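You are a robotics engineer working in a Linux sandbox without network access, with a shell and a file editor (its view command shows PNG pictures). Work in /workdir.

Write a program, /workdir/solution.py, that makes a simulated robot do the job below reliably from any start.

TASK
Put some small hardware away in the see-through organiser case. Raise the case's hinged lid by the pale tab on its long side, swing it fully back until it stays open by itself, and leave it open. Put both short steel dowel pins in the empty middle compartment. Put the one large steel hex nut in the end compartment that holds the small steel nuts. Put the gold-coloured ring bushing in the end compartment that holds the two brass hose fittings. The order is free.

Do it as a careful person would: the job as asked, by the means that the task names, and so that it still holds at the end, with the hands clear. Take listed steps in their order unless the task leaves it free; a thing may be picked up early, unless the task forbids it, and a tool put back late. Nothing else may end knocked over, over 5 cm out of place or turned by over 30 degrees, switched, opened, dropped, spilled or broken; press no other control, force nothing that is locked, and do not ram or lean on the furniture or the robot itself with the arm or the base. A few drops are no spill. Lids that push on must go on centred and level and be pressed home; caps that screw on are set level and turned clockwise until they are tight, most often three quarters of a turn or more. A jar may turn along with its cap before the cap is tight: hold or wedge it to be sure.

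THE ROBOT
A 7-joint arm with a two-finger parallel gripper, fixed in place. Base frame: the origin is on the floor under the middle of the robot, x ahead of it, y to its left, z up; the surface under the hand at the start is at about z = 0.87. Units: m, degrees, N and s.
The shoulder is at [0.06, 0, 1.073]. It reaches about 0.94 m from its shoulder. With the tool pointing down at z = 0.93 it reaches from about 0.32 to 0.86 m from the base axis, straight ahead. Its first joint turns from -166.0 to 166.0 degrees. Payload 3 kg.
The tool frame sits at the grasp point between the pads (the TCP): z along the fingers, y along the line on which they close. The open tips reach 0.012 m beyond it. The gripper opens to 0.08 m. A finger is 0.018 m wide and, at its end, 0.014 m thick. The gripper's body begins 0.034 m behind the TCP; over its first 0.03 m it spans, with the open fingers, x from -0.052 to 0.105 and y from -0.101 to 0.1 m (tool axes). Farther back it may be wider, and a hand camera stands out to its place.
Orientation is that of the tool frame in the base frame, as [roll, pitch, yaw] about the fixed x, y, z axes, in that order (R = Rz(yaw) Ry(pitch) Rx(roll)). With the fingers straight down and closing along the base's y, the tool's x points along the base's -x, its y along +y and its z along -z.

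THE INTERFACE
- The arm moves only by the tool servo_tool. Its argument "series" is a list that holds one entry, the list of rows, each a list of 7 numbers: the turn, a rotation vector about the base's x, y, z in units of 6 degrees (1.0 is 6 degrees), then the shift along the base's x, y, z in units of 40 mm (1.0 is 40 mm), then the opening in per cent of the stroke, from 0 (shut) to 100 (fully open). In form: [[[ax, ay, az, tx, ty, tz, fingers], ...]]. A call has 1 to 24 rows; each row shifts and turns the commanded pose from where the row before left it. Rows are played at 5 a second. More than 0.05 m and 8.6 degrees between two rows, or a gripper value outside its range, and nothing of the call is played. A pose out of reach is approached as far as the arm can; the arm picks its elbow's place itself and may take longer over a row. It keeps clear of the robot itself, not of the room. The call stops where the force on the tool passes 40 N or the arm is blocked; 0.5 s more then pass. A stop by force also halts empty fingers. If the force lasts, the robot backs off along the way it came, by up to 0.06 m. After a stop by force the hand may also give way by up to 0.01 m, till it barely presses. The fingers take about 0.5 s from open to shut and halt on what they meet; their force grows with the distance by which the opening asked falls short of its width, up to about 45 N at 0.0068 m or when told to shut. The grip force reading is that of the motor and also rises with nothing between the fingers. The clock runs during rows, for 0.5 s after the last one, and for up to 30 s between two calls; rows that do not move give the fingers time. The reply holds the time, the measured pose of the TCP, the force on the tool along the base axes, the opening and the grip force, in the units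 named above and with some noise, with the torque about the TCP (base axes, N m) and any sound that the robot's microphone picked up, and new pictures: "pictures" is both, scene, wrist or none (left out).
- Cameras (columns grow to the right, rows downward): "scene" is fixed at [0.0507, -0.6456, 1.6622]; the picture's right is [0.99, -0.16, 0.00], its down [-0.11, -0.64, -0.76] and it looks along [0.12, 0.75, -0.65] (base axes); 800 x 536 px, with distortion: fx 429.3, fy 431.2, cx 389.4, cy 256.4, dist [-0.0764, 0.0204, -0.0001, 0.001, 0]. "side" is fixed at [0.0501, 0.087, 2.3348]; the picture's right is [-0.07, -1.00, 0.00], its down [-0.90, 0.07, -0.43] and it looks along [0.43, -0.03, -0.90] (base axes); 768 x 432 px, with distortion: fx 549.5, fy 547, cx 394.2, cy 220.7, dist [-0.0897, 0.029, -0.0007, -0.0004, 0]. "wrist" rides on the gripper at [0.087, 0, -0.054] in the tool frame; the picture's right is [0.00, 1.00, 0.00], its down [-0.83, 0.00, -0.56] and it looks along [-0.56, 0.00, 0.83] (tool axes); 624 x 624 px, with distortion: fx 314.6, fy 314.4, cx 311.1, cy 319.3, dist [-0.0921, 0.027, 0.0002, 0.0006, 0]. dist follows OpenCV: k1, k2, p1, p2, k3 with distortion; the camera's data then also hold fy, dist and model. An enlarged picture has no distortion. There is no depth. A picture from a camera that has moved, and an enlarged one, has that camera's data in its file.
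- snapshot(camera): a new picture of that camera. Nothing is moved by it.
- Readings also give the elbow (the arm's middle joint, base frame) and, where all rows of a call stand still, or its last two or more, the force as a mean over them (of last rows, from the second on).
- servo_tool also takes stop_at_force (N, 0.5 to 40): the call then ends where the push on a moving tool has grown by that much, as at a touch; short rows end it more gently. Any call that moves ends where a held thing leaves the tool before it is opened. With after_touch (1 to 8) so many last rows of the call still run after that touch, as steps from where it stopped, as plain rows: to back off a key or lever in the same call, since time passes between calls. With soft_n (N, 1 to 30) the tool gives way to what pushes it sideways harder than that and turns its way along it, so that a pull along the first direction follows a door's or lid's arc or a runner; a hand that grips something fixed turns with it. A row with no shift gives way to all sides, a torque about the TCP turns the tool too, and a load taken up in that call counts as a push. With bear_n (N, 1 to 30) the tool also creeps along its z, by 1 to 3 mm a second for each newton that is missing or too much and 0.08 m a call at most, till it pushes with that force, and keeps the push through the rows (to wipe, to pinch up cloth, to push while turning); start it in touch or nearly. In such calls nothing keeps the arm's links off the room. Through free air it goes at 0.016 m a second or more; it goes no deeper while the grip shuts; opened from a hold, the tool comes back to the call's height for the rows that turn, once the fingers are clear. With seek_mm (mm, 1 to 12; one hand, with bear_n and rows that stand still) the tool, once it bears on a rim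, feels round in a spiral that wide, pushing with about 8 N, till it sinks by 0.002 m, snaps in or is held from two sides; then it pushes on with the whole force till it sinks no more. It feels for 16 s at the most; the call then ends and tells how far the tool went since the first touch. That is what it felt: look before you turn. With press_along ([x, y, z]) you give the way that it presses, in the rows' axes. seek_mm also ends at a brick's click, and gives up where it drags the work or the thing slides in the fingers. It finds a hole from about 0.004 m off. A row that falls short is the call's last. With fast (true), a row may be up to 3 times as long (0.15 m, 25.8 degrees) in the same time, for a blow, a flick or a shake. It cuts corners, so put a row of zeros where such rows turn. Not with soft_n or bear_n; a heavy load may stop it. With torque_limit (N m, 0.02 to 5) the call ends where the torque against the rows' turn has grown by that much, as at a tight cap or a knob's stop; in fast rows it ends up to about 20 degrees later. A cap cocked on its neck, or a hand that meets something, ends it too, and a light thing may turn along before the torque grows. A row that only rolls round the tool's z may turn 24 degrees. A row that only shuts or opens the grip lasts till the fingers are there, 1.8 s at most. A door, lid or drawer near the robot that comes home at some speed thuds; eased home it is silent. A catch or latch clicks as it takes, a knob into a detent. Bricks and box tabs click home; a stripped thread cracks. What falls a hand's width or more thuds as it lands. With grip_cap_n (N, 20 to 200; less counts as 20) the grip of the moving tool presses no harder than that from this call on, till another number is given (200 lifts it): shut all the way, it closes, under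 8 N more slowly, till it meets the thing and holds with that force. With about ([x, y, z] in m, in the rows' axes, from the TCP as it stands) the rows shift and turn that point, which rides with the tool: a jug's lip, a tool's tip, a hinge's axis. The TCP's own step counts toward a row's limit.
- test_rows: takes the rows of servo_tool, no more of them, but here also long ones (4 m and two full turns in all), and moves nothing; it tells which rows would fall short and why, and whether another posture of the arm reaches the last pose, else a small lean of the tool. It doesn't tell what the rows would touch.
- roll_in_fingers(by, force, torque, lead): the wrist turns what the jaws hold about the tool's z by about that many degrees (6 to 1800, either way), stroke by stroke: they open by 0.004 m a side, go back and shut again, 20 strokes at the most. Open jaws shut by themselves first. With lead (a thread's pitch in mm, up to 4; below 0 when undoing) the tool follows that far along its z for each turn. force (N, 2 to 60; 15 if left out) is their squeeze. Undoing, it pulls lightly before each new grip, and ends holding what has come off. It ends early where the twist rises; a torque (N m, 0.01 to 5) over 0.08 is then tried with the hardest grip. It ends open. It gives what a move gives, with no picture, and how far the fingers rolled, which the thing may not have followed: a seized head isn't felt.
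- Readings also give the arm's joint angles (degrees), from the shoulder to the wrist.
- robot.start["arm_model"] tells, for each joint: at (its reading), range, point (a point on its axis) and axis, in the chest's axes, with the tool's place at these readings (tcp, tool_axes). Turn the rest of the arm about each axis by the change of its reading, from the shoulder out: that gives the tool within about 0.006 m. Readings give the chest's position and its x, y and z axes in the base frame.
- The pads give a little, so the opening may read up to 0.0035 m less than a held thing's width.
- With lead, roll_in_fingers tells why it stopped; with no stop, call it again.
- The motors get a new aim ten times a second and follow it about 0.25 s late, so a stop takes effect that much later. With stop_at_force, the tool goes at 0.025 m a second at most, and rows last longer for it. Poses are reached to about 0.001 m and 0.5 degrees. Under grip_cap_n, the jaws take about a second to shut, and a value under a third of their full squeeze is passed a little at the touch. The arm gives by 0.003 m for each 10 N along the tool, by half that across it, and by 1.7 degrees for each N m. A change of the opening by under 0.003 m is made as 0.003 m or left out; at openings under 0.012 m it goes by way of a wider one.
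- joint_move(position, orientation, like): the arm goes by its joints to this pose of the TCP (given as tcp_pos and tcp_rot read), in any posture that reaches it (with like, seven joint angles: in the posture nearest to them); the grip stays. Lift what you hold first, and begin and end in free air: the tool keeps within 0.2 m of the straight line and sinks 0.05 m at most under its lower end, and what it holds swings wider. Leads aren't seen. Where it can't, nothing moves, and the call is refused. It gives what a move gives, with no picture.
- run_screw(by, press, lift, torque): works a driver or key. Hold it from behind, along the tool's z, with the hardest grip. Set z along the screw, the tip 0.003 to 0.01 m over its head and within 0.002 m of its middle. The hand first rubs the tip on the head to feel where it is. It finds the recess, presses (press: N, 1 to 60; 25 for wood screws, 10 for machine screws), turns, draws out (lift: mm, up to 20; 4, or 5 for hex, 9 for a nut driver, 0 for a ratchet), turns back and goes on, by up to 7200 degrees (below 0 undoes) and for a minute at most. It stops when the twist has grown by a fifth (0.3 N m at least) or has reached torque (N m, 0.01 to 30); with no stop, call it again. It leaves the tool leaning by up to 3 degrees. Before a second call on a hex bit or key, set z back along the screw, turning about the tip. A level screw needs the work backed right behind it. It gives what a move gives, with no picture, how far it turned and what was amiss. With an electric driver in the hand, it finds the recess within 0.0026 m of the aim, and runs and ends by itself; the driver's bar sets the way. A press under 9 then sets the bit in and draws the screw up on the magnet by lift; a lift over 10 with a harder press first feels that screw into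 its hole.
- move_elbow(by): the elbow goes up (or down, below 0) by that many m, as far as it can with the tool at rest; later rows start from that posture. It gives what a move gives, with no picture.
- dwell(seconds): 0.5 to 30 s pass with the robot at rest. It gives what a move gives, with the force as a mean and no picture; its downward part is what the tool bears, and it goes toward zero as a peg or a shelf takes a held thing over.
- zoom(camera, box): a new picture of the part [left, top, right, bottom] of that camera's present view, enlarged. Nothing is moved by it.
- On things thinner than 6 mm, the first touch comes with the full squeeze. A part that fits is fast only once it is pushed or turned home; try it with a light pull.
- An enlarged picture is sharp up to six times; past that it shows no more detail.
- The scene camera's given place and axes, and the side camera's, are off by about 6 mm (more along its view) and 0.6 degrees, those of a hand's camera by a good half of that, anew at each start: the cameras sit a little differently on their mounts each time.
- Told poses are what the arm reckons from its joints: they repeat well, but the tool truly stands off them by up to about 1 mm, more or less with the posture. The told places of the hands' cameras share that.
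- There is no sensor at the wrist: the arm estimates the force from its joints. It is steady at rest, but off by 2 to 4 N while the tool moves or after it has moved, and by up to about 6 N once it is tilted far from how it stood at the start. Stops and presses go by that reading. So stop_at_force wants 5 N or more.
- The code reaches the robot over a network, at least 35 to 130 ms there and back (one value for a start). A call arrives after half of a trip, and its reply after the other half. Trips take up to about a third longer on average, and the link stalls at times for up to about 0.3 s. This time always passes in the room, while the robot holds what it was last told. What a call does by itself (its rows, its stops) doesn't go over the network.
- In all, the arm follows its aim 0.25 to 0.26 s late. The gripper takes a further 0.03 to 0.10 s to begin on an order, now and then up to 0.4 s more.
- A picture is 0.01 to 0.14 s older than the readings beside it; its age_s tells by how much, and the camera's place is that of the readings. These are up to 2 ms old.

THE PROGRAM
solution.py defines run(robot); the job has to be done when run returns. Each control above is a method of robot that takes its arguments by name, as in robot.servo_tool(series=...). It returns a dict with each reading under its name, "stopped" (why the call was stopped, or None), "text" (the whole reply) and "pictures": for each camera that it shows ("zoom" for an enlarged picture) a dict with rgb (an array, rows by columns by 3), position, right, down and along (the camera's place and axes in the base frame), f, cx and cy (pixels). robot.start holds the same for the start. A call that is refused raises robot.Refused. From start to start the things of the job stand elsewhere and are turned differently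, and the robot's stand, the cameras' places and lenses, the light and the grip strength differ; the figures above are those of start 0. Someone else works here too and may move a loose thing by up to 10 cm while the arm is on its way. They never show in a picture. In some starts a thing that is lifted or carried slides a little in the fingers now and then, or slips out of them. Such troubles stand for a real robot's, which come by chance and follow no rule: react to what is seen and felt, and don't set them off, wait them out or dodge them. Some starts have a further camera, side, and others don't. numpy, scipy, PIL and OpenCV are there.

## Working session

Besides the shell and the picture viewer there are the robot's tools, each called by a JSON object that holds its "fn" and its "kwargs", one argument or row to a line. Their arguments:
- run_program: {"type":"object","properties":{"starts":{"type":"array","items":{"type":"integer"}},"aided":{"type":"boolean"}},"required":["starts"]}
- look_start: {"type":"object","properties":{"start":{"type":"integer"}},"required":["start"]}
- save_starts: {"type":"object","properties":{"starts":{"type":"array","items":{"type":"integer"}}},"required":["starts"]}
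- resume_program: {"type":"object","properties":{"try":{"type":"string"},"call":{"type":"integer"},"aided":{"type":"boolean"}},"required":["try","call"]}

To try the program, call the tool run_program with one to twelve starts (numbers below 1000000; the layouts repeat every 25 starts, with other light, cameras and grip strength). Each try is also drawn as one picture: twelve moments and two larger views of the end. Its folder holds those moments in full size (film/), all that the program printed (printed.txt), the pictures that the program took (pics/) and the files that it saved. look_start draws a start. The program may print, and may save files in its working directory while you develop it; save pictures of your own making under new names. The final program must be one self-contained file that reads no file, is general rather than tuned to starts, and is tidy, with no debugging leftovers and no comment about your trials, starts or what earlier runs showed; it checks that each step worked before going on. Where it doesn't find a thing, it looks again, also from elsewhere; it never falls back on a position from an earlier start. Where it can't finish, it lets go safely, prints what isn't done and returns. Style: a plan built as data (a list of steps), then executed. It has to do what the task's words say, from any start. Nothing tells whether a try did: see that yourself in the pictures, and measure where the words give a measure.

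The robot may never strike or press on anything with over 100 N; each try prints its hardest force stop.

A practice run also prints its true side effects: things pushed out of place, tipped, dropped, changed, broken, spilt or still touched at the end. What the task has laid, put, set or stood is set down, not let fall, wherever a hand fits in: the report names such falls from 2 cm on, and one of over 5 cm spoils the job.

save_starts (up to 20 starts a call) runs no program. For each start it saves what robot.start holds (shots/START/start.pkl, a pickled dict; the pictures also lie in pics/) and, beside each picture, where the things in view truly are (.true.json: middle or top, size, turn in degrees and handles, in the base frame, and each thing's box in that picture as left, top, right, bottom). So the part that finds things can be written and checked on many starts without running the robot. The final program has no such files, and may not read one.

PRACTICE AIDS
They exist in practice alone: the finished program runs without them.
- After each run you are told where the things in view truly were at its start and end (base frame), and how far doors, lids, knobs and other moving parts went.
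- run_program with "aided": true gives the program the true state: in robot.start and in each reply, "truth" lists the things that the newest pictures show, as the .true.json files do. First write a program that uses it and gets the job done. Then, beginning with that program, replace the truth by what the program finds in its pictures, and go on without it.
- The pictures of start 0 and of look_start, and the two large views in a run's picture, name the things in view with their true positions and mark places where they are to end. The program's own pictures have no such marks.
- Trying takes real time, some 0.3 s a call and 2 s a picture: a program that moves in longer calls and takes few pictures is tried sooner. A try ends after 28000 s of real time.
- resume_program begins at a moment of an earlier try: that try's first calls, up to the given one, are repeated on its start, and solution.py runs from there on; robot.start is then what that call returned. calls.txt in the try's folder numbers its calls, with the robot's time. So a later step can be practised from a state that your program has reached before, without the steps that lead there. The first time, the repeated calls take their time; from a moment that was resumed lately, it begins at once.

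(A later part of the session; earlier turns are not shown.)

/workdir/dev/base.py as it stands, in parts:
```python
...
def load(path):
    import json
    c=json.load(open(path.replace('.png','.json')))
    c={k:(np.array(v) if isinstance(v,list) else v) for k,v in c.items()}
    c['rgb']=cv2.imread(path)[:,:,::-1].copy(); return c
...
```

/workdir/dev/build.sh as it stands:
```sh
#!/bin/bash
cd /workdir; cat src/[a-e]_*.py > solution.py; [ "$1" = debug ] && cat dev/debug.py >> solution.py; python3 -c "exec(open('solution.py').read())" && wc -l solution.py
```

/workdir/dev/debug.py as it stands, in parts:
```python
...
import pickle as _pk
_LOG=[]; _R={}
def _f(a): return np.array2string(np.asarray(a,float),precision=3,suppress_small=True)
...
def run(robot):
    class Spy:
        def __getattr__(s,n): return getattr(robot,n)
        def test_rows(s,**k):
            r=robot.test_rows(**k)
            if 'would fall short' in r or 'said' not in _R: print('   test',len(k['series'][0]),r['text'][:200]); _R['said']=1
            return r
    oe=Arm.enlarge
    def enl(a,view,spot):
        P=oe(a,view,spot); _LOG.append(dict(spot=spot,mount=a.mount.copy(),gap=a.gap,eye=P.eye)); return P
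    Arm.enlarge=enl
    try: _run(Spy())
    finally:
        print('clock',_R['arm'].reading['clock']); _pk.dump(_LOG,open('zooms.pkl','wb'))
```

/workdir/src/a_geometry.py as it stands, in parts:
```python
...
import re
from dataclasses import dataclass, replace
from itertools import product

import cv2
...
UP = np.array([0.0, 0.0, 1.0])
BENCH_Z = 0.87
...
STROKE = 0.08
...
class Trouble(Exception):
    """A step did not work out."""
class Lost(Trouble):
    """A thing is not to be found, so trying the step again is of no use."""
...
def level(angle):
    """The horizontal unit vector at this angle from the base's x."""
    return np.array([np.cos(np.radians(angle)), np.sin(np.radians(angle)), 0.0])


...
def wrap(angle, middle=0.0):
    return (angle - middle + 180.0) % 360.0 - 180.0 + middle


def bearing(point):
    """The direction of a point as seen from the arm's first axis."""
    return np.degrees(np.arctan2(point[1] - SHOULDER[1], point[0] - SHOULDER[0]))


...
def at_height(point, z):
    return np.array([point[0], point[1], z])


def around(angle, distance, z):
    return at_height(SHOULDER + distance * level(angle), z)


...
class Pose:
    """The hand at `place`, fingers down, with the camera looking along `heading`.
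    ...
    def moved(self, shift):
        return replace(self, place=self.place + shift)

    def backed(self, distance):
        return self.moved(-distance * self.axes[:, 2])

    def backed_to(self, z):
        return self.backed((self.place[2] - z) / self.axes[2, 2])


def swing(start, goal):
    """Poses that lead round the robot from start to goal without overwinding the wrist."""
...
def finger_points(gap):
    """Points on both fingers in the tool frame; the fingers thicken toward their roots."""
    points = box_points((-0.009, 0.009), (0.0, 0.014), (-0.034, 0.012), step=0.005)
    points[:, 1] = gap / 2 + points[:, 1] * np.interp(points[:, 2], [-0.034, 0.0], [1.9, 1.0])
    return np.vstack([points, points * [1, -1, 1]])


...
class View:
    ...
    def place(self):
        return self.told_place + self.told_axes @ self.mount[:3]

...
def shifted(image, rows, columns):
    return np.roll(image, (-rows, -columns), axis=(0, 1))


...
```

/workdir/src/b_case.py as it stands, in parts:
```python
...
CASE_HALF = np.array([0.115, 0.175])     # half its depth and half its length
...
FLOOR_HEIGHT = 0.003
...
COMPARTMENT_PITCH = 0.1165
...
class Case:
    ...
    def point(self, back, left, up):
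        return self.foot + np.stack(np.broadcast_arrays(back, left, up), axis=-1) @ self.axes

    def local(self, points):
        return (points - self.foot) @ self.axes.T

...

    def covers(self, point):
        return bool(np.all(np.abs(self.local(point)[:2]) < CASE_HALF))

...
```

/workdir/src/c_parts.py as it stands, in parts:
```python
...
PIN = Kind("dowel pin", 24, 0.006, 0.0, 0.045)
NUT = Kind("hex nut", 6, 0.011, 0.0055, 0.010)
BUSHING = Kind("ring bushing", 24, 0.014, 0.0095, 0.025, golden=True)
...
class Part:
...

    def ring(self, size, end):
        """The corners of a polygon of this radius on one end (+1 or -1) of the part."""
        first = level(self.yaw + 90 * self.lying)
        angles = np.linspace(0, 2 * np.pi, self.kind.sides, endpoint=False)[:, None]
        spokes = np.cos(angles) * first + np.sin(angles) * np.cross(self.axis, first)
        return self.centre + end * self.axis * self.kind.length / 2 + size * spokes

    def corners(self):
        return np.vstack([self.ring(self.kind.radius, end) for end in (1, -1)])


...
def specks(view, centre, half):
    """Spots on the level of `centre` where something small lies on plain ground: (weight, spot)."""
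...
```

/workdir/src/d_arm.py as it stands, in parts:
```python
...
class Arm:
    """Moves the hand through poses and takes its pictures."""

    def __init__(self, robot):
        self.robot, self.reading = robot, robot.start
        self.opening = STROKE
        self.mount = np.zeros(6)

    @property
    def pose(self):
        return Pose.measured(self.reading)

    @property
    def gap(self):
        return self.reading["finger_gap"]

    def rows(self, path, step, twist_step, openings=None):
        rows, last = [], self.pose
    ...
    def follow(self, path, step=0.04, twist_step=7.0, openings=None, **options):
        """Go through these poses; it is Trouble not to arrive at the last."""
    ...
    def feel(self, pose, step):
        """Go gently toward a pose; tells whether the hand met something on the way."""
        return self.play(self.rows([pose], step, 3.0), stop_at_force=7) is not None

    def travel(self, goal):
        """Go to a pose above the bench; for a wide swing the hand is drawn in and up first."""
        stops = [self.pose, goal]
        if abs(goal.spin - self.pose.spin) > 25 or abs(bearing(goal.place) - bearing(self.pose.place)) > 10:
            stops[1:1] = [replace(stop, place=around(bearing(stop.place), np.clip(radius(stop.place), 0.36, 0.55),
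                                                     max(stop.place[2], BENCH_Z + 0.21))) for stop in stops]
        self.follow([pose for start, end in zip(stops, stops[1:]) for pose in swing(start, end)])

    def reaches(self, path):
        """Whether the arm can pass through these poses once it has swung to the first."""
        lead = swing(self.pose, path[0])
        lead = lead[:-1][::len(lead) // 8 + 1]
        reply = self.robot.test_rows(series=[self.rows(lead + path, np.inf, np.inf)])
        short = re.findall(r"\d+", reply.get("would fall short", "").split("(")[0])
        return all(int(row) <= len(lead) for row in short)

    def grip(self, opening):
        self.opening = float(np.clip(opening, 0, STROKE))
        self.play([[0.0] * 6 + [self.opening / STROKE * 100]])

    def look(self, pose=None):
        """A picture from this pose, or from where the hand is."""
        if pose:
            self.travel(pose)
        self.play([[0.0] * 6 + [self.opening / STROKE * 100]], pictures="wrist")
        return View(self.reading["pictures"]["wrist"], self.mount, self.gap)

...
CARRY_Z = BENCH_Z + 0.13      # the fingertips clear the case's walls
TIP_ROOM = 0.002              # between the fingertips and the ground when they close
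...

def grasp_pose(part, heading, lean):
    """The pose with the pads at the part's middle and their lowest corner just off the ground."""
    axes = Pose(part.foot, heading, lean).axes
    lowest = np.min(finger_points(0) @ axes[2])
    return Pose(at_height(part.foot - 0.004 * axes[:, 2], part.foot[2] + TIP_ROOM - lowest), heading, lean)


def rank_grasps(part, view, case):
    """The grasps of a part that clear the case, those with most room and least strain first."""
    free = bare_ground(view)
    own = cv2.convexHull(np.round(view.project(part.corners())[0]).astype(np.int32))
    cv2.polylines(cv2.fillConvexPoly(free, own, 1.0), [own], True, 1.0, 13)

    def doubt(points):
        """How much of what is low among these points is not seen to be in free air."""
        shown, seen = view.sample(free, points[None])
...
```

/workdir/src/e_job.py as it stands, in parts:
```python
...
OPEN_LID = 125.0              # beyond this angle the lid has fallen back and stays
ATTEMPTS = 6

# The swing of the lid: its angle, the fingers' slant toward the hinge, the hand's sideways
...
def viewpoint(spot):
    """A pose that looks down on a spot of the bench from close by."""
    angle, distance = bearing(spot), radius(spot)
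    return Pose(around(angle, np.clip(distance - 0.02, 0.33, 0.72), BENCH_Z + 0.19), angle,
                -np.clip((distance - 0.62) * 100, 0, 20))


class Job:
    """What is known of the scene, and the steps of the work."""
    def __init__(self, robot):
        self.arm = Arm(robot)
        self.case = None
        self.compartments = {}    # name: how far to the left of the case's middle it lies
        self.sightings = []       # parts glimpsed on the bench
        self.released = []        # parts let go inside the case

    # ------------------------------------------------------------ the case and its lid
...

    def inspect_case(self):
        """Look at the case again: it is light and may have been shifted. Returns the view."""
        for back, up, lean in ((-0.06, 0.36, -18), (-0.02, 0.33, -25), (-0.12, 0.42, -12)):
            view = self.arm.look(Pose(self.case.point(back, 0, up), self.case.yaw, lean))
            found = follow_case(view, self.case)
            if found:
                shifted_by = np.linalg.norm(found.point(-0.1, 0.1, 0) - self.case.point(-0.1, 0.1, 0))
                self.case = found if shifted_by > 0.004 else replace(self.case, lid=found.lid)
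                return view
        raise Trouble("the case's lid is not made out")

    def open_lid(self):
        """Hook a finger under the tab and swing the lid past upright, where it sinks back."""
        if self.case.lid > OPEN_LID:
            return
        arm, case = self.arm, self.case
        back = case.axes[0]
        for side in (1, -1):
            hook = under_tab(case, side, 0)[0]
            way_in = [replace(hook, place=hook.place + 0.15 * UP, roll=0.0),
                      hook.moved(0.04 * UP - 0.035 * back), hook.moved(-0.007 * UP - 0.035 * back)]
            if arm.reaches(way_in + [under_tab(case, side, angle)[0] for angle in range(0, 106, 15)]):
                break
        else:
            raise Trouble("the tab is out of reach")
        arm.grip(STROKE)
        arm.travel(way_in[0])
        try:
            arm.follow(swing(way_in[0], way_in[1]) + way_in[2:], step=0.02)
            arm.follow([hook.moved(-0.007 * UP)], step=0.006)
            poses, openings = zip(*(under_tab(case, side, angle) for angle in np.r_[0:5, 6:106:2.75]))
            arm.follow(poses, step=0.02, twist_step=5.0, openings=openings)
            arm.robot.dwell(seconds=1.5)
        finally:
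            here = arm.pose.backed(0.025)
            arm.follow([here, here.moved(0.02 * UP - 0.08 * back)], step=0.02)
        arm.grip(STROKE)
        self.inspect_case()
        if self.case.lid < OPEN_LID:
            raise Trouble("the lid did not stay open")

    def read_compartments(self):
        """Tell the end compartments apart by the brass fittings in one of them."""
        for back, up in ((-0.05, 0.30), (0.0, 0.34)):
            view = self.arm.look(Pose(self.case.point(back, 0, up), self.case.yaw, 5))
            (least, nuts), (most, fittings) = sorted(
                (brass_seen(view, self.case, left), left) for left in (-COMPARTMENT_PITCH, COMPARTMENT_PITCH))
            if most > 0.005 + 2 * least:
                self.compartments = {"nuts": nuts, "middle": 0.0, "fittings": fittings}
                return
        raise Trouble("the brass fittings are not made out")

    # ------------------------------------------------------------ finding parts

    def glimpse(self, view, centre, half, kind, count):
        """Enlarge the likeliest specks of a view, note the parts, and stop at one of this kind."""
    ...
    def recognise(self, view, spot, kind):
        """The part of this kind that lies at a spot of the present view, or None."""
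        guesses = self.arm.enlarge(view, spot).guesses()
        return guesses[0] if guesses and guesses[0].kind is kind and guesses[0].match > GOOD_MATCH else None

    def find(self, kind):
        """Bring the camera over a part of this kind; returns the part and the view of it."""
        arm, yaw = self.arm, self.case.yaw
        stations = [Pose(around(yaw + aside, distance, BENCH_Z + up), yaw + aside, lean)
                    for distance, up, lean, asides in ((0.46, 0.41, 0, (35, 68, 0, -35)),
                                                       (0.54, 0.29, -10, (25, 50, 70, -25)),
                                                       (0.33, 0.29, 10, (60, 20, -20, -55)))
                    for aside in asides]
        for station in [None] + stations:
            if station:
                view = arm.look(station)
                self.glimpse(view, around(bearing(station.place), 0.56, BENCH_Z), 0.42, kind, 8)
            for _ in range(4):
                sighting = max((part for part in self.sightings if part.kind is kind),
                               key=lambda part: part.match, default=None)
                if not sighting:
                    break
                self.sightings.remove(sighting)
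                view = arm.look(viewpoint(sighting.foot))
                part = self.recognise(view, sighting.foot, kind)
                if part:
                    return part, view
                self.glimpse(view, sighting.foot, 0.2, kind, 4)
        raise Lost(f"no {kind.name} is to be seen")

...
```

View /workdir/runs/010_start0/film.png

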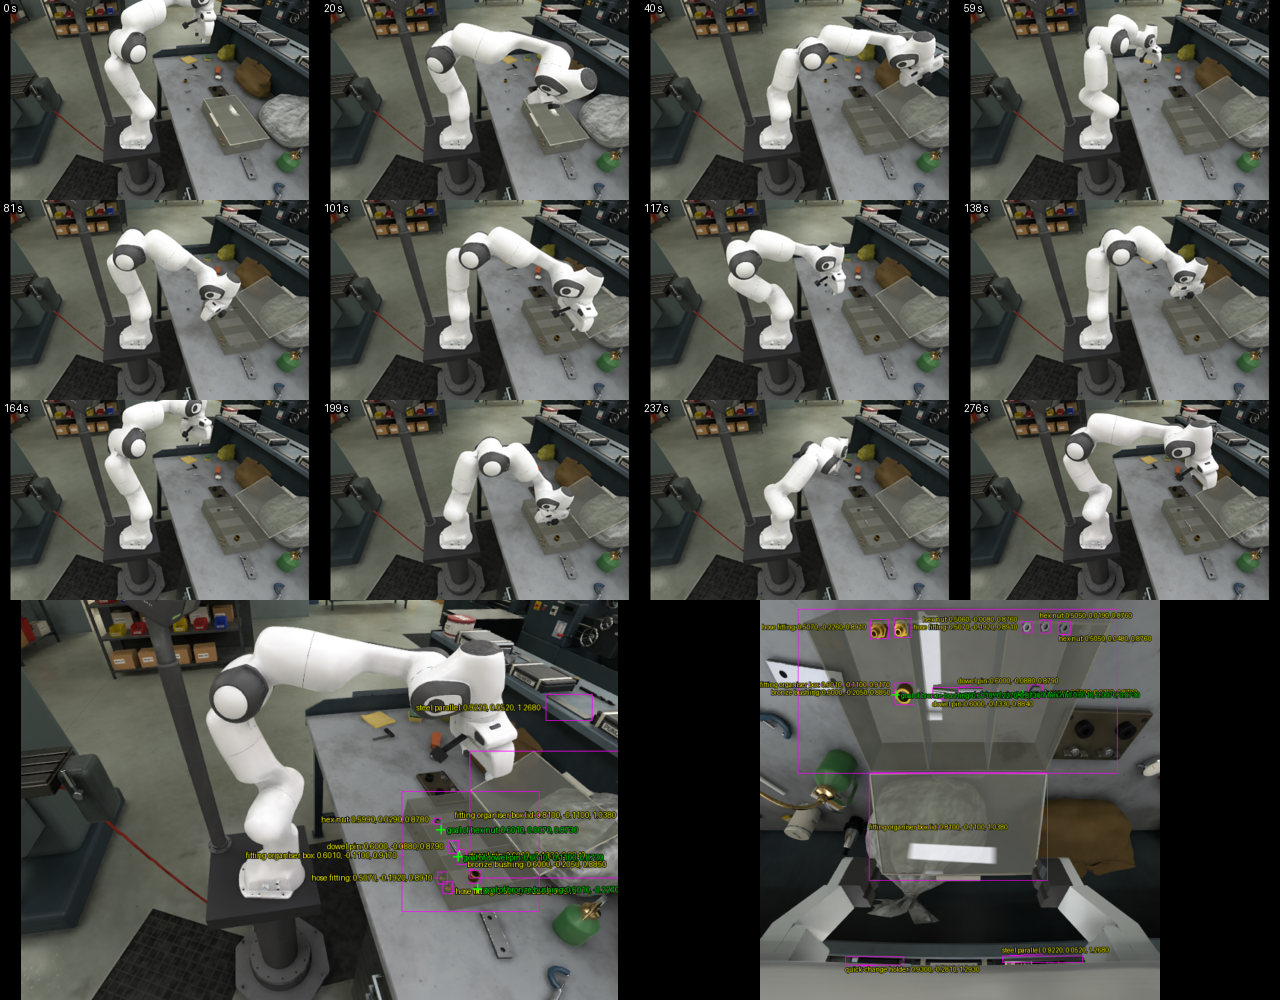

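```bash
cd /workdir; python3 - <<'E'
s=open('src/d_arm.py').read()
old=s[s.index("def grasp_pose"):s.index("def rank_grasps")]
new='''def grasp_pose(part, heading, lean):
    """The pose with the pads on the part and their lowest corner just off the ground.

    A pin is taken a little off its middle, so that two of them find room end to end.
    """
    axes = Pose(part.foot, heading, lean).axes
    lowest = np.min(finger_points(0) @ axes[2])
    aim = part.foot + 0.004 * (part.kind is PIN) * (part.axis @ level(heading)) * part.axis
    return Pose(at_height(aim - 0.004 * axes[:, 2], part.foot[2] + TIP_ROOM - lowest), heading, lean)


'''
s=s.replace(old,new)
open('src/d_arm.py','w').write(s)

s=open('src/e_job.py').read()
s=s.replace('''        self.released = []        # parts let go inside the case
''','''        self.released = []        # parts that left the hand over the case
        self.held = None          # the part in the hand as it lay, and the pose that took it
''')
s=s.replace('''    def inspect_case(self):
        """Look at the case again: it is light and may have been shifted. Returns the view."""
''','''    def knows_case(self):
        return self.case is not None

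    def lid_is_open(self):
        """Look at the lid, and at where the case stands: it is light and may have been shifted."""
''').replace('''lid=found.lid)
                return view
''','''lid=found.lid)
                return found.lid > OPEN_LID
''')
s=s.replace('''        if self.case.lid > OPEN_LID:
            return
''','').replace('''        arm.grip(STROKE)
        self.inspect_case()
        if self.case.lid < OPEN_LID:
            raise Trouble("the lid did not stay open")
''','''        arm.grip(STROKE)
''').replace('''        raise Trouble("the brass fittings are not made out")
''','''        raise Trouble("the brass fittings are not made out")

    def knows_compartments(self):
        return bool(self.compartments)
''')
old=s[s.index("    def find(self, kind):"):]
new='''    def find(self, kind, target):
        """Bring the camera over a part that is still to be put away; returns it and its view."""
        arm, yaw = self.arm, self.case.yaw
        stations = [Pose(around(yaw + aside, distance, BENCH_Z + up), yaw + aside, lean)
                    for distance, up, lean, asides in STATIONS for aside in asides]
        for station in [None] + stations:
            if station:
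                self.glimpse(arm.look(station), around(bearing(station.place), 0.56, BENCH_Z), 0.42, kind, 8)
            for _ in range(4):
                sighting = max((part for part in self.sightings if part.kind is kind),
                               key=lambda part: part.match, default=None)
                if not sighting:
                    break
                self.sightings.remove(sighting)
                view = arm.look(viewpoint(sighting.foot))
                part = self.recognise(view, sighting.foot, kind)
                if part and not self.case.covers(part.foot):
                    return part, view
                self.glimpse(view, sighting.foot, 0.2, kind, 5)
        for left in self.compartments.values():
            if left != target:
                for found in self.parts_inside(kind, left):
                    return found
        raise Lost(f"no {kind.name} is to be seen outside its compartment")

    def parts_inside(self, kind, left):
        """Yields the parts of this kind on a compartment's floor, each with the view that shows it."""
        case, found = self.case, []
        floor = case.point(0, left, FLOOR_HEIGHT)

        def unclaimed(spot, room):
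            back, aside, _ = case.local(spot)
            return (abs(back) < CASE_HALF[0] and abs(aside - left) < COMPARTMENT_PITCH / 2
                    and all(np.linalg.norm(spot - part.foot) > room for part in found))

        for back, up, lean in ((-0.02, 0.2, 0), (0.02, 0.24, 22), (-0.08, 0.22, -8)):
            view = self.arm.look(Pose(case.point(back, left, up), case.yaw, lean))
            spots = [part.foot for part in self.released if part.kind is kind]
            spots += [spot for _, spot in specks(view, floor, 0.18) if unclaimed(spot, 0)][:5]
            for spot in spots:
                part = unclaimed(spot, 0.012) and self.recognise(view, spot, kind)
                if part and unclaimed(part.foot, 0.009):
                    found.append(part)
                    yield part, view

    def is_put_away(self, kind, compartment, count):
        """Whether the compartment is seen to hold this many parts of a kind."""
        if self.held or sum(part.kind is kind for part in self.released) < count:
            return False
        self.arm.grip(STROKE)
        return len(list(islice(self.parts_inside(kind, self.compartments[compartment]), count))) == count

    # ------------------------------------------------------------ moving parts

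    def pick(self, part, view):
        """Take a part and lift it."""
        arm = self.arm
        self.sightings.append(part)
        grasp = next((grasp for grasp in rank_grasps(part, view, self.case)[:25]
                      if arm.reaches([grasp.pose.backed_to(CARRY_Z), grasp.pose.moved(-0.004 * UP)])), None)
        if not grasp:
            raise Trouble(f"the hand cannot get at the {part.kind.name}")
        arm.opening = grasp.opening
        arm.travel(grasp.pose.backed_to(CARRY_Z))
        arm.follow([grasp.pose.backed(0.05)], step=0.01, stop_at_force=10)
        now = self.recognise(arm.look(), part.foot, part.kind)
        if not now or not now.lies_like(part):
            raise Trouble(f"the {part.kind.name} is no longer where it was")
        pose = grasp.pose.moved(now.foot - part.foot)
        arm.follow([pose.backed(0.035)])
        if arm.feel(pose.moved(0.004 * UP), 0.005):
            raise Trouble(f"the hand met something over the {part.kind.name}")
        if arm.feel(pose.moved(-(TIP_ROOM + 0.004) * UP), 0.001):
            arm.follow([arm.pose.moved(0.0015 * UP)])
        arm.grip(0)
        if abs(arm.gap - grasp.width) > 0.004:
            arm.grip(grasp.opening)
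            raise Trouble(f"the fingers did not close squarely on the {part.kind.name}")
        self.sightings.remove(part)
        self.held = now, arm.pose
        self.carry([arm.pose.moved(0.01 * UP), arm.pose.backed_to(CARRY_Z)])

    def carry(self, path):
        try:
            self.arm.follow(path, step=0.03)
        finally:
            self.mind_grip()

    def mind_grip(self):
        """If the held part has slipped out, note where to look for it."""
        self.arm.grip(0)
        if self.arm.gap < 0.004:
            part, self.held = replace(self.held[0], foot=at_height(self.arm.pose.place, BENCH_Z)), None
            self.sightings.append(replace(part, match=1.0))
            if self.case.covers(part.foot, 0.06):
                self.released.append(replace(part, foot=part.foot + FLOOR_HEIGHT * UP))
            raise Trouble(f"the {part.kind.name} slipped out of the fingers")

    def berth(self, left):
        """The pose over a compartment from which the hand fits down into it, clear of what lies there."""
        poses = [Pose(at_height(self.case.point(0, left + 0.021 * side, 0), CARRY_Z), self.case.yaw - 90 * side, 8)
                 for side in (1, -1)]
        poses.sort(key=lambda pose: (any(np.linalg.norm((pose.place - part.foot)[:2]) < 0.025
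                                         for part in self.released), abs(pose.spin - self.arm.pose.spin)))
        for pose in poses:
            if self.arm.reaches([pose, pose.moved(-0.115 * UP)]):
                return pose
        raise Trouble("the compartment is out of reach")

    def bring(self, berth, left):
        """Carry the held part round the front of the case, so that it passes over no other compartment."""
        here, case = self.arm.pose, self.case
        back, aside, _ = case.local(here.place)
        lane = -CASE_HALF[0] - 0.05
        stops = [here]
        if back > lane and abs(aside - left) > 0.08:
            corner = at_height(case.point(lane, np.clip(aside, -0.23, 0.23), 0), CARRY_Z)
            stops.append(Pose(corner, bearing(corner) + here.spin, berth.lean))
        if back < lane or abs(aside - left) > 0.08:
            front = berth.place + lane * case.axes[0]
            stops.append(replace(berth, place=front, heading=bearing(front) + berth.spin))
        stops.append(berth)
        self.carry([pose for start, end in zip(stops, stops[1:]) for pose in swing(start, end)])

    def set_down(self, ground):
        """Lower the held part from where the hand is until it rests, let go and rise again."""
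        arm, above = self.arm, self.arm.pose
        part, taken = self.held
        in_hand = np.vstack([(part.corners() - taken.place) @ taken.axes, finger_points(0)])
        landing = replace(above, place=at_height(above.place, ground - np.min(in_hand @ above.axes[2])))
        met = arm.feel(landing.moved(0.007 * UP), 0.005) or arm.feel(landing.moved(-0.005 * UP), 0.001)
        self.mind_grip()
        if met and arm.pose.place[2] - landing.place[2] > 0.016:
            raise Trouble(f"the hand met something while lowering the {part.kind.name}")
        arm.grip(arm.gap + 0.016)
        self.held = None
        self.released.append(replace(part, foot=at_height(above.place, ground)))
        arm.follow([above], step=0.02)

    def put_away(self, kind, compartment, count):
        """Put one more part of a kind into its compartment."""
        left = self.compartments[compartment]
        if not self.lid_is_open():
            raise Lost("the lid is not open")
        if not self.held:
            self.pick(*self.find(kind, left))
        self.bring(self.berth(left), left)
        self.set_down(self.case.foot[2] + FLOOR_HEIGHT)

    def withdraw(self):
        """Bring the hand up out of whatever it is in."""
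        here = self.arm.pose
        if here.place[2] < CARRY_Z - 0.005:
            upright = abs(here.lean) < 9 and abs(here.roll) < 9
            self.arm.follow([here.moved((CARRY_Z - here.place[2]) * UP) if upright else here.backed_to(CARRY_Z)],
                            step=0.02)

    def empty_hand(self):
        """Lay a part that is still held back where it came from."""
        if self.held:
            part, taken = self.held
            self.arm.travel(taken.backed_to(CARRY_Z))
            self.carry([taken.moved(0.03 * UP)])
            self.set_down(part.foot[2])
            self.withdraw()


# ---------------------------------------------------------------- the plan

@dataclass(frozen=True)
class Step:
    """`act` is tried until `check` holds. Nothing more is done after a vital step has failed."""
    name: str
    act: Callable
    check: Callable
    arguments: tuple = ()
    attempts: int = 8
    vital: bool = False


PLAN = [
    Step("find the case", Job.find_case, Job.knows_case, attempts=3, vital=True),
    Step("open the lid", Job.open_lid, Job.lid_is_open, attempts=4, vital=True),
    Step("tell the end compartments apart", Job.read_compartments, Job.knows_compartments, attempts=2, vital=True),
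    Step("put the bushing with the hose fittings", Job.put_away, Job.is_put_away, (BUSHING, "fittings", 1)),
    Step("put the large nut with the small nuts", Job.put_away, Job.is_put_away, (NUT, "nuts", 1)),
    Step("put a pin in the middle compartment", Job.put_away, Job.is_put_away, (PIN, "middle", 1)),
    Step("put the other pin in the middle compartment", Job.put_away, Job.is_put_away, (PIN, "middle", 2)),
    Step("leave the lid open", Job.open_lid, Job.lid_is_open, attempts=2),
]


def achieve(job, step, troubles):
    """Work at one step; returns whether its check holds in the end."""
    for attempts_left in range(step.attempts, -1, -1):
        try:
            if step.check(job, *step.arguments):
                return True
            if attempts_left:
                step.act(job, *step.arguments)
        except troubles as trouble:
            print(f"{step.name}: {trouble}")
            with suppress(*troubles):
                job.withdraw()
            if isinstance(trouble, Lost):
                break
    with suppress(*troubles):
        job.empty_hand()
    return False


def run(robot):
    job, undone = Job(robot), []
    for index, step in enumerate(PLAN):
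        if not achieve(job, step, (Trouble, robot.Refused)):
            undone += PLAN[index:] if step.vital else [step]
            if step.vital:
                break
    print("Not done: " + "; ".join(step.name for step in undone) if undone else "All is put away.")
'''
s=s.replace(old,new)
s=s.replace('''ATTEMPTS = 6
''','''
# From where the bench is searched: distance, height, lean, and bearings counted from the case's.
STATIONS = [(0.46, 0.41, 0, (35, 68, 0, -35)), (0.54, 0.29, -10, (25, 50, 70, -25)),
            (0.33, 0.29, 10, (60, 20, -20, -55))]
''')
open('src/e_job.py','w').write(s)

s=open('src/a_geometry.py').read()
s=s.replace("from dataclasses import dataclass, replace\nfrom itertools import product\n","from collections.abc import Callable\nfrom contextlib import suppress\nfrom dataclasses import dataclass, replace\nfrom itertools import islice, product\n")
open('src/a_geometry.py','w').write(s)
s=open('src/b_case.py').read()
s=s.replace('''    def covers(self, point):
        return bool(np.all(np.abs(self.local(point)[:2]) < CASE_HALF))''','''    def covers(self, point, margin=0.0):
        return bool(np.all(np.abs(self.local(point)[:2]) < CASE_HALF + margin))''')
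open('src/b_case.py','w').write(s)
s=open('src/c_parts.py').read()
old=s[s.index("    @property\n    def folds"):s.index("    def ring(")]
s=s.replace(old,'''    def lies_like(self, other):
        """Whether a grasp chosen for the other would do for this one, with a small shift."""
        folds = 2 if self.lying else self.kind.sides
        return (self.lying == other.lying and np.linalg.norm(self.foot - other.foot) < 0.008
                and abs(wrap((self.yaw - other.yaw) * folds)) < 12 * folds)

''')
open('src/c_parts.py','w').write(s)

s=open('dev/debug.py').read()
s=s.replace("_LOG=[]; _R={}","""_LOG=[]; _R={}; _print=print; _out=[]
def print(*a):
    _out.append(' '.join(map(str,a)))
    if not str(a[0]).startswith('   '): _print(*a)""").replace("""_pk.dump(_LOG,open('zooms.pkl','wb'))""","""_pk.dump(_LOG,open('zooms.pkl','wb')); open('debug.txt','w').write('\\n'.join(_out)+'\\n')""").replace("print('clock',","print('   clock',")
s=s.replace("_LOG.append(dict(spot=spot,mount=a.mount.copy(),gap=a.gap,eye=P.eye))","_LOG.append(dict(spot=spot,mount=a.mount.copy(),gap=a.gap,eye=P.eye,pic=_R['zoom']['pictures']['zoom'],truth=_R['zoom'].get('truth')))")
s=s.replace("""        def test_rows(s,**k):""","""        def zoom(s,**k): _R['zoom']=robot.zoom(**k); return _R['zoom']
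        def test_rows(s,**k):""")
open('dev/debug.py','w').write(s)
E
dev/build.sh debug
```

```text
1181 solution.py
```

{"fn": "run_program", "kwargs": {
  "starts": [1,2,3,5,7,14],
  "aided": true
}}

```text
start 1: the program ran to its end; ended at 335 s after 162 calls; force stops 0; side effects: none; picture: runs/011_start1/film.png
truly, at the start (base frame, m): fitting organiser box lid middle [0.5, 0.345, 0.967], turned to -0.0 degrees (shut 0.0, open 150.0); dowel pin middle [0.069, 0.82, 0.876], turned 166.0 degrees; dowel pin middle [0.098, 0.875, 0.876], turned -22.0 degrees; hex nut middle [0.158, 0.488, 0.875], turned -5.0 degrees; fitting organiser box left compartment top [0.419, 0.429, 0.873], turned -45.0 degrees; bronze bushing middle [0.235, 0.401, 0.882], turned -91.0 degrees; fitting organiser box right compartment top [0.584, 0.264, 0.873], turned -45.0 degrees
truly, at the end (base frame, m): fitting organiser box lid middle [0.65, 0.495, 1.038], turned to 142.8 degrees (shut 0.0, open 150.0); dowel pin middle [0.482, 0.367, 0.879], turned -44.0 degrees; fitting organiser box middle compartment top [0.503, 0.347, 0.873], turned -45.0 degrees; dowel pin middle [0.516, 0.333, 0.879], turned -135.0 degrees; hex nut middle [0.436, 0.413, 0.878], turned -45.0 degrees; fitting organiser box left compartment top [0.42, 0.429, 0.873], turned -45.0 degrees; bronze bushing middle [0.569, 0.28, 0.885], turned -146.0 degrees; fitting organiser box right compartment top [0.585, 0.265, 0.873], turned -45.0 degrees; fitting organiser box middle [0.503, 0.347, 0.917], turned -45.0 degrees; hose fitting middle [0.494, 0.223, 0.891], turned -38.0 degrees; hose fitting middle [0.518, 0.199, 0.891], turned -44.0 degrees; hex nut middle [0.363, 0.352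, 0.876], turned -48.0 degrees; hex nut middle [0.343, 0.37, 0.876], turned -40.0 degrees; hex nut middle [0.323, 0.391, 0.876], turned -37.0 degrees; steel parallel middle [0.615, 0.689, 1.268], turned -44.0 degrees; quick-change holder middle [0.856, 0.459, 1.293], turned -46.0 degrees
truly, parts that move: fitting organiser box lid turns from 0 (shut) to 150 (open) degrees: -0 at the start, -0 to 142.8 on the way, 142.8 at the end
All is put away.

start 2: the program ran to its end; ended at 340 s after 166 calls; force stops 0; side effects: none; picture: runs/011_start2/film.png
truly, at the start (base frame, m): fitting organiser box lid middle [0.465, 0.38, 0.967], turned to -0.0 degrees (shut 0.0, open 150.0); dowel pin middle [0.042, 0.704, 0.876], turned -18.0 degrees; fitting organiser box middle compartment top [0.467, 0.382, 0.873], turned -45.0 degrees; dowel pin middle [0.115, 0.841, 0.876], turned 165.0 degrees; hex nut middle [0.063, 0.779, 0.875], turned -138.0 degrees; fitting organiser box left compartment top [0.384, 0.464, 0.873], turned -45.0 degrees; bronze bushing middle [0.262, 0.537, 0.882], turned -123.0 degrees; fitting organiser box right compartment top [0.549, 0.299, 0.873], turned -45.0 degrees
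truly, at the end (base frame, m): fitting organiser box lid middle [0.615, 0.53, 1.038], turned to 142.8 degrees (shut 0.0, open 150.0); dowel pin middle [0.485, 0.365, 0.879], turned -45.0 degrees; fitting organiser box middle compartment top [0.467, 0.383, 0.873], turned -45.0 degrees; dowel pin middle [0.465, 0.385, 0.879], turned -135.0 degrees; hex nut middle [0.399, 0.45, 0.878], turned 135.0 degrees; fitting organiser box left compartment top [0.385, 0.466, 0.873], turned -45.0 degrees; bronze bushing middle [0.564, 0.289, 0.885], turned -166.0 degrees; fitting organiser box right compartment top [0.549, 0.3, 0.873], turned -45.0 degrees; fitting organiser box middle [0.467, 0.383, 0.917], turned -45.0 degrees; hose fitting middle [0.458, 0.259, 0.891], turned -39.0 degrees; hose fitting middle [0.482, 0.235, 0.891], turned -44.0 degrees; hex nut middle [0.328, 0.388, 0.876], turned -48.0 degrees; hex nut middle [0.308, 0.406, 0.876], turned -41.0 degrees; hex nut middle [0.288, 0.427, 0.876], turned -38.0 degrees; steel parallel middle [0.58, 0.725, 1.268], turned -44.0 degrees; quick-change holder middle [0.82, 0.495, 1.293], turned -46.0 degrees
truly, parts that move: fitting organiser box lid turns from 0 (shut) to 150 (open) degrees: -0 at the start, -0 to 142.9 on the way, 142.8 at the end
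open the lid: the arm fell short of a pose
All is put away.

start 3: the program ran to its end; ended at 341 s after 173 calls; force stops 0; side effects: none; picture: runs/011_start3/film.png
truly, at the start (base frame, m): fitting organiser box lid middle [0.239, -0.465, 0.967], turned to -0.0 degrees (shut 0.0, open 150.0); dowel pin middle [0.422, -0.039, 0.876], turned 61.0 degrees; fitting organiser box middle compartment top [0.24, -0.467, 0.873], turned -135.0 degrees; dowel pin middle [0.897, -0.074, 0.876], turned 178.0 degrees; hex nut middle [0.488, -0.148, 0.875], turned -117.0 degrees; fitting organiser box left compartment top [0.323, -0.384, 0.873], turned -135.0 degrees; bronze bushing middle [0.494, 0.003, 0.882], turned 40.0 degrees; steel parallel middle [0.583, -0.58, 1.268], turned -134.0 degrees; plastic case middle [0.751, -0.482, 1.282], turned -134.0 degrees; vee block middle [0.82, -0.357, 1.285], turned -135.0 degrees
truly, at the end (base frame, m): fitting organiser box lid middle [0.388, -0.615, 1.037], turned to 142.9 degrees (shut 0.0, open 150.0); dowel pin middle [0.256, -0.45, 0.879], turned -44.0 degrees; fitting organiser box middle compartment top [0.241, -0.467, 0.873], turned -135.0 degrees; dowel pin middle [0.223, -0.482, 0.879], turned 44.0 degrees; hex nut middle [0.339, -0.369, 0.878], turned 165.0 degrees; fitting organiser box left compartment top [0.324, -0.384, 0.873], turned -135.0 degrees; bronze bushing middle [0.143, -0.564, 0.885], turned -15.0 degrees; fitting organiser box right compartment top [0.158, -0.549, 0.873], turned -135.0 degrees; fitting organiser box middle [0.241, -0.467, 0.917], turned -135.0 degrees; hose fitting middle [0.117, -0.458, 0.891], turned -128.0 degrees; hose fitting middle [0.093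, -0.482, 0.891], turned -134.0 degrees; hex nut middle [0.246, -0.328, 0.876], turned -138.0 degrees; hex nut middle [0.264, -0.307, 0.876], turned -131.0 degrees; hex nut middle [0.285, -0.287, 0.876], turned -128.0 degrees; steel parallel middle [0.583, -0.58, 1.268], turned -134.0 degrees; quick-change holder middle [0.353, -0.82, 1.293], turned -136.0 degrees
truly, parts that move: fitting organiser box lid turns from 0 (shut) to 150 (open) degrees: -0 at the start, -0 to 142.9 on the way, 142.9 at the end
All is put away.

start 5: the program ran to its end; ended at 348 s after 175 calls; force stops 0; side effects: none; picture: runs/011_start5/film.png
truly, at the start (base frame, m): fitting organiser box lid middle [0.465, 0.38, 0.967], turned to -0.0 degrees (shut 0.0, open 150.0); dowel pin middle [0.24, 0.611, 0.876], turned 119.0 degrees; fitting organiser box middle compartment top [0.467, 0.382, 0.873], turned -45.0 degrees; dowel pin middle [0.317, 0.806, 0.876], turned 48.0 degrees; hex nut middle [0.009, 0.566, 0.875], turned -178.0 degrees; fitting organiser box left compartment top [0.384, 0.464, 0.873], turned -45.0 degrees; bronze bushing middle [0.216, 0.372, 0.882], turned 142.0 degrees; fitting organiser box right compartment top [0.549, 0.299, 0.873], turned -45.0 degrees
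truly, at the end (base frame, m): fitting organiser box lid middle [0.615, 0.53, 1.038], turned to 142.8 degrees (shut 0.0, open 150.0); dowel pin middle [0.24, 0.611, 0.876], turned 119.0 degrees; fitting organiser box middle compartment top [0.467, 0.383, 0.873], turned -45.0 degrees; dowel pin middle [0.484, 0.364, 0.879], turned -44.0 degrees; hex nut middle [0.402, 0.447, 0.878], turned 135.0 degrees; fitting organiser box left compartment top [0.385, 0.466, 0.873], turned -45.0 degrees; bronze bushing middle [0.533, 0.315, 0.885], turned 58.0 degrees; fitting organiser box right compartment top [0.549, 0.3, 0.873], turned -45.0 degrees; fitting organiser box middle [0.467, 0.383, 0.917], turned -45.0 degrees; hose fitting middle [0.458, 0.259, 0.891], turned -39.0 degrees; hose fitting middle [0.482, 0.235, 0.891], turned -44.0 degrees; hex nut middle [0.328, 0.388, 0.876], turned -48.0 degrees; hex nut middle [0.308, 0.407, 0.876], turned -41.0 degrees; hex nut middle [0.288, 0.428, 0.876], turned -38.0 degrees; steel parallel middle [0.58, 0.724, 1.268], turned -44.0 degrees; quick-change holder middle [0.82, 0.495, 1.293], turned -46.0 degrees
truly, parts that move: fitting organiser box lid turns from 0 (shut) to 150 (open) degrees: -0 at the start, -0 to 142.9 on the way, 142.8 at the end
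put the other pin in the middle compartment: the hand cannot get at the dowel pin
put the other pin in the middle compartment: the hand cannot get at the dowel pin
put the other pin in the middle compartment: the hand cannot get at the dowel pin
put the other pin in the middle compartment: the hand cannot get at the dowel pin
put the other pin in the middle compartment: the hand cannot get at the dowel pin
put the other pin in the middle compartment: the hand cannot get at the dowel pin
put the other pin in the middle compartment: the hand cannot get at the dowel pin
put the other pin in the middle compartment: the hand cannot get at the dowel pin
Not done: put the other pin in the middle compartment

start 7: the program ran to its end; ended at 313 s after 162 calls; force stops 0; side effects: none; picture: runs/011_start7/film.png
truly, at the start (base frame, m): fitting organiser box lid middle [0.429, 0.416, 0.967], turned to -0.0 degrees (shut 0.0, open 150.0); dowel pin middle [0.122, 0.738, 0.876], turned -115.0 degrees; fitting organiser box middle compartment top [0.431, 0.417, 0.873], turned -45.0 degrees; dowel pin middle [0.084, 0.882, 0.876], turned -67.0 degrees; hex nut middle [0.126, 0.518, 0.875], turned 128.0 degrees; fitting organiser box left compartment top [0.349, 0.5, 0.873], turned -45.0 degrees; bronze bushing middle [0.011, 0.545, 0.882], turned -67.0 degrees; fitting organiser box right compartment top [0.514, 0.335, 0.873], turned -45.0 degrees
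truly, at the end (base frame, m): fitting organiser box lid middle [0.579, 0.565, 1.038], turned to 142.9 degrees (shut 0.0, open 150.0); dowel pin middle [0.414, 0.436, 0.879], turned 135.0 degrees; fitting organiser box middle compartment top [0.432, 0.418, 0.873], turned -45.0 degrees; dowel pin middle [0.446, 0.403, 0.879], turned 134.0 degrees; hex nut middle [0.366, 0.484, 0.878], turned 75.0 degrees; fitting organiser box left compartment top [0.349, 0.5, 0.873], turned -45.0 degrees; bronze bushing middle [0.529, 0.32, 0.885], turned -121.0 degrees; fitting organiser box right compartment top [0.514, 0.335, 0.873], turned -45.0 degrees; fitting organiser box middle [0.432, 0.418, 0.917], turned -45.0 degrees; hose fitting middle [0.423, 0.293, 0.891], turned -38.0 degrees; hose fitting middle [0.447, 0.27, 0.891], turned -44.0 degrees; hex nut middle [0.292, 0.422, 0.876], turned -48.0 degrees; hex nut middle [0.272, 0.441, 0.876], turned -40.0 degrees; hex nut middle [0.252, 0.462, 0.876], turned -37.0 degrees; steel parallel middle [0.544, 0.76, 1.268], turned -44.0 degrees; quick-change holder middle [0.785, 0.53, 1.293], turned -46.0 degrees
truly, parts that move: fitting organiser box lid turns from 0 (shut) to 150 (open) degrees: -0 at the start, -0 to 142.9 on the way, 142.9 at the end; red tool cabinet top drawer slides from 0 (shut) to 344 (open) mm: 0 at the start, 0 to 0 on the way, 0 at the end
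All is put away.

start 14: the program ran to its end; ended at 479 s after 224 calls; force stops 0; side effects: none; picture: runs/011_start14/film.png
truly, at the start (base frame, m): fitting organiser box lid middle [0.415, -0.5, 0.967], turned to -0.0 degrees (shut 0.0, open 150.0); dowel pin middle [0.661, -0.241, 0.876], turned -119.0 degrees; fitting organiser box middle compartment top [0.417, -0.502, 0.873], turned -135.0 degrees; dowel pin middle [0.788, -0.241, 0.876], turned 10.0 degrees; hex nut middle [0.652, -0.17, 0.875], turned -16.0 degrees; fitting organiser box left compartment top [0.5, -0.42, 0.873], turned -135.0 degrees; bronze bushing middle [0.52, -0.308, 0.882], turned -112.0 degrees; fitting organiser box right compartment top [0.335, -0.585, 0.873], turned -135.0 degrees
truly, at the end (base frame, m): fitting organiser box lid middle [0.566, -0.651, 1.038], turned to 142.8 degrees (shut 0.0, open 150.0); dowel pin middle [0.402, -0.516, 0.879], turned 143.0 degrees; fitting organiser box middle compartment top [0.418, -0.503, 0.873], turned -135.0 degrees; dowel pin middle [0.435, -0.483, 0.879], turned -135.0 degrees; hex nut middle [0.514, -0.405, 0.878], turned -74.0 degrees; fitting organiser box left compartment top [0.501, -0.42, 0.873], turned -135.0 degrees; bronze bushing middle [0.52, -0.308, 0.882], turned -112.0 degrees; fitting organiser box right compartment top [0.335, -0.585, 0.873], turned -135.0 degrees; fitting organiser box middle [0.418, -0.503, 0.917], turned -135.0 degrees; hose fitting middle [0.294, -0.494, 0.891], turned -128.0 degrees; hose fitting middle [0.27, -0.518, 0.891], turned -134.0 degrees; hex nut middle [0.423, -0.364, 0.876], turned -138.0 degrees; hex nut middle [0.441, -0.344, 0.876], turned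 -131.0 degrees; hex nut middle [0.462, -0.323, 0.876], turned -128.0 degrees; steel parallel middle [0.76, -0.615, 1.268], turned -134.0 degrees; quick-change holder middle [0.53, -0.856, 1.293], turned -136.0 degrees
truly, parts that move: fitting organiser box lid turns from 0 (shut) to 150 (open) degrees: -0 at the start, -0 to 142.8 on the way, 142.8 at the end
put the bushing with the hose fittings: the ring bushing is no longer where it was
put the bushing with the hose fittings: the ring bushing is no longer where it was
put the bushing with the hose fittings: the ring bushing is no longer where it was
put the bushing with the hose fittings: the ring bushing is no longer where it was
put the bushing with the hose fittings: the ring bushing is no longer where it was
put the bushing with the hose fittings: the ring bushing is no longer where it was
put the bushing with the hose fittings: the ring bushing is no longer where it was
put the bushing with the hose fittings: the ring bushing is no longer where it was
Not done: put the bushing with the hose fittings
```

```bash
cd /workdir; echo ---5; grep -n -E "grasps|test|PLAY" runs/011_start5/debug.txt | cut -c1-260 | head -14; echo ---14; sed -n 1,22p runs/011_start14/debug.txt | cut -c1-220; echo ---2; sed -n 1,9p runs/011_start2/debug.txt | cut -c1-420; echo; grep -h -E "PLAY|SOUND|test.*short" runs/011_start{1,3,7}/debug.txt | cut -c1-250 | head; grep -h grasps runs/011_start{1,2,3,7}/debug.txt | cut -c1-150
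```

```text
---5
5:   test 17 every row is in reach
12:   grasps 56 at [-0.185  0.17 ] r 0.40 ['spin -27 lean 0 open 0.046 w 0.028 str 0.316']
24:   grasps 101 at [-0.194  0.454] r 0.57 ['spin 86 lean 0 open 0.037 w 0.019 str 0.481']
36:   grasps 30 at [0.194 0.407] r 0.85 ['spin 155 lean 20 open 0.030 w 0.012 str 0.693']
50:   grasps 0 at [0.161 0.111] r 0.72 []
54:   grasps 0 at [0.159 0.103] r 0.72 []
58:   grasps 0 at [0.16 0.1 ] r 0.72 []
62:   grasps 0 at [0.161 0.112] r 0.72 []
66:   grasps 0 at [0.16  0.105] r 0.72 []
70:   grasps 0 at [0.16 0.12] r 0.72 []
74:   grasps 0 at [0.159 0.099] r 0.72 []
78:   grasps 0 at [0.161 0.119] r 0.72 []
---14
   search 0.26 [ 0.474 -0.144  0.87 ] -135.0
   search 0.20 [0.339 0.34  0.87 ] -154.0
   search 0.76 [ 0.419 -0.504  0.87 ] -44.9
   case [ 0.417 -0.502  0.87 ] -44.92 mount [ 3.694 -2.465 -5.12   1.428 -4.713 -2.494] [0.933 0.983 0.817 0.95 ] 0.53
   follow ('[0.099 0.01  0.   ]', '0.0', 'lid -0.1', 'share 0.97')
   test 17 every row is in reach
   follow ('[ 1.393 -0.326  0.   ]', '-0.0', 'lid 143.1', 'share 0.92')
   brass -0.1165 0.035
   brass 0.1165 0.000
   follow ('[1.485 0.101 0.   ]', '-0.1', 'lid 143.2', 'share 0.96')
   guess [ 0.52  -0.305] d0.54 [('rin', 0, 0.68), ('rin', 1, 0.3), ('dow', 1, 0.01)] ('[ 0.521 -0.308]', -1)
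   guess [ 0.521 -0.308] d0.27 [('rin', 0, 0.71), ('rin', 1, 0.34)] ('[ 0.521 -0.308]', -1)
   grasps 15 at [-0.063  0.211] r 0.55 ['spin 84 lean 10 open 0.046 w 0.028 str 0.472']
   guess [ 0.521 -0.308] d0.15 [('hex', 1, 0.14), ('hex', 0, 0.07), ('dow', 1, 0.04)] ('[ 0.521 -0.304]', 28)
put the bushing with the hose fittings: the ring bushing is no longer where it was
   follow ('[ 1.489 -0.097  0.   ]', '-0.1', 'lid 143.1', 'share 1.26')
   guess [ 0.521 -0.308] d0.27 [('rin', 0, 0.71), ('rin', 1, 0.32), ('dow', 1, -0.02)] ('[ 0.52  -0.308]', 2)
   grasps 15 at [-0.063  0.211] r 0.55 ['spin 84 lean 10 open 0.046 w 0.028 str 0.472']
   guess [ 0.52  -0.308] d0.15 [('hex', 1, 0.15), ('hex', 0, 0.06), ('dow', 1, 0.04)] ('[ 0.521 -0.304]', 32)
put the bushing with the hose fittings: the ring bushing is no longer where it was
   follow ('[ 1.655 -0.093  0.   ]', '-0.1', 'lid 143.1', 'share 1.15')
   guess [ 0.52  -0.308] d0.27 [('rin', 0, 0.71), ('rin', 1, 0.33), ('dow', 1, -0.01)] ('[ 0.521 -0.308]', 0)
---2
   search 0.44 [0.467 0.38  0.87 ] 45.0
   search 0.91 [0.468 0.38  0.87 ] 45.0
   case [0.468 0.382 0.87 ] 44.89 mount [ 2.588 -1.425 -0.955 -6.71  -3.473  1.339] [0.825 0.983 0.85  0.944] 0.52
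   follow ('[ 0.242 -0.263  0.   ]', '0.0', 'lid 0.1', 'share 0.98')
   test 17 every row is in reach
   PLAY None | clock: 56.8 tcp_pos: [0.5866, 0.4973, 1.2135] tcp_rot: [153.1, -4.5, 136.9] force: [-0.7, -0.3, -0.5] ft_torque: [-0.09, -0.05, -0.18] finger_gap: 0.0274 grip_f q [163.9, -46.9, -92.5, 84.0, -52.9, 65.7, 113.1]
open the lid: the arm fell short of a pose
   follow ('[ 1.467 -0.015  0.   ]', '-0.1', 'lid 143.2', 'share 1.00')
   brass -0.1165 0.037

   grasps 64 at [-0.15   0.227] r 0.44 ['spin -56 lean -10 open 0.046 w 0.028 str 0.331']
   grasps 105 at [-0.144  0.343] r 0.50 ['spin 96 lean 0 open 0.037 w 0.019 str 0.410']
   grasps 6 at [0.088 0.661] r 0.88 ['spin 160 lean 30 open 0.063 w 0.045 str 0.701']
   grasps 29 at [0.029 0.643] r 0.82 ['spin 55 lean -20 open 0.045 w 0.012 str 0.697']
   grasps 35 at [-0.035  0.254] r 0.57 ['spin 101 lean 30 open 0.046 w 0.028 str 0.476']
   grasps 58 at [-0.006  0.566] r 0.78 ['spin 131 lean 10 open 0.037 w 0.019 str 0.667']
   grasps 108 at [-0.075  0.528] r 0.70 ['spin 80 lean 10 open 0.038 w 0.012 str 0.625']
   grasps 15 at [0.075 0.574] r 0.84 ['spin 168 lean 20 open 0.063 w 0.045 str 0.689']
   grasps 210 at [-0.155  0.511] r 0.43 ['spin 99 lean 0 open 0.046 w 0.028 str 0.346']
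   grasps 105 at [-0.051  0.4  ] r 0.45 ['spin -38 lean 0 open 0.037 w 0.019 str 0.365']
   grasps 132 at [-0.176  0.431] r 0.36 ['spin -24 lean 0 open 0.063 w 0.045 str 0.277']
   grasps 27 at [0.184 0.743] r 0.84 ['spin 172 lean 20 open 0.038 w 0.012 str 0.682']
   grasps 212 at [-0.209  0.388] r 0.55 ['spin 95 lean 0 open 0.046 w 0.028 str 0.461']
   grasps 96 at [-0.146  0.287] r 0.52 ['spin 105 lean 0 open 0.037 w 0.019 str 0.435']
   grasps 8 at [0.08  0.575] r 0.88 ['spin 182 lean 30 open 0.045 w 0.012 str 0.698']
   grasps 92 at [0.006 0.446] r 0.74 ['spin -10 lean 0 open 0.038 w 0.012 str 0.657']
```

```bash
cd /workdir; sed -n 44,54p runs/011_start5/debug.txt | cut -c1-200; cat > /tmp/z.py <<'E'
import pickle,cv2,numpy as np
a=pickle.load(open('runs/011_start5/zooms.pkl','rb')); b=pickle.load(open('runs/011_start14/zooms.pkl','rb'))
print(len(a),len(b))
ims=[e['pic']['rgb'][:,:,::-1] for e in (a[-11],a[-10],a[-1],b[1],b[2])]
cv2.imwrite('/tmp/o.png',np.hstack([cv2.resize(i,(380,380),interpolation=cv2.INTER_AREA) for i in ims]))
E
python3 /tmp/z.py
```

```text
   guess [0.481 0.367] d0.27 [('dow', 1, 0.54), ('hex', 1, 0.22), ('hex', 0, -0.1)] ('[0.483 0.364]', 136)
   follow ('[1.38  0.944 0.   ]', '-0.3', 'lid 143.1', 'share 0.97')
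   guess [0.578 0.701] d0.72 [('dow', 1, 0.33), ('hex', 1, 0.26), ('hex', 0, -0.03)] ('[0.562 0.696]', 41)
   guess [0.562 0.696] d0.31 [('hex', 1, 0.07), ('hex', 0, 0.02), ('dow', 1, 0.02)] ('[0.547 0.691]', 138)
   guess [0.491 0.582] d0.23 [('dow', 1, 0.33), ('hex', 1, 0.03), ('hex', 0, -0.04)] ('[0.493 0.579]', 135)
   guess [0.493 0.579] d0.25 [('dow', 1, 0.33), ('hex', 1, 0.02), ('hex', 0, -0.05)] ('[0.502 0.573]', 135)
   grasps 0 at [0.161 0.111] r 0.72 []
put the other pin in the middle compartment: the hand cannot get at the dowel pin
   follow ('[1.523 0.971 0.   ]', '-0.2', 'lid 143.1', 'share 0.98')
   guess [0.502 0.573] d0.25 [('dow', 1, 0.32), ('hex', 1, 0.05), ('hex', 0, -0.06)] ('[0.507 0.566]', 135)
   grasps 0 at [0.159 0.103] r 0.72 []
23 31
```

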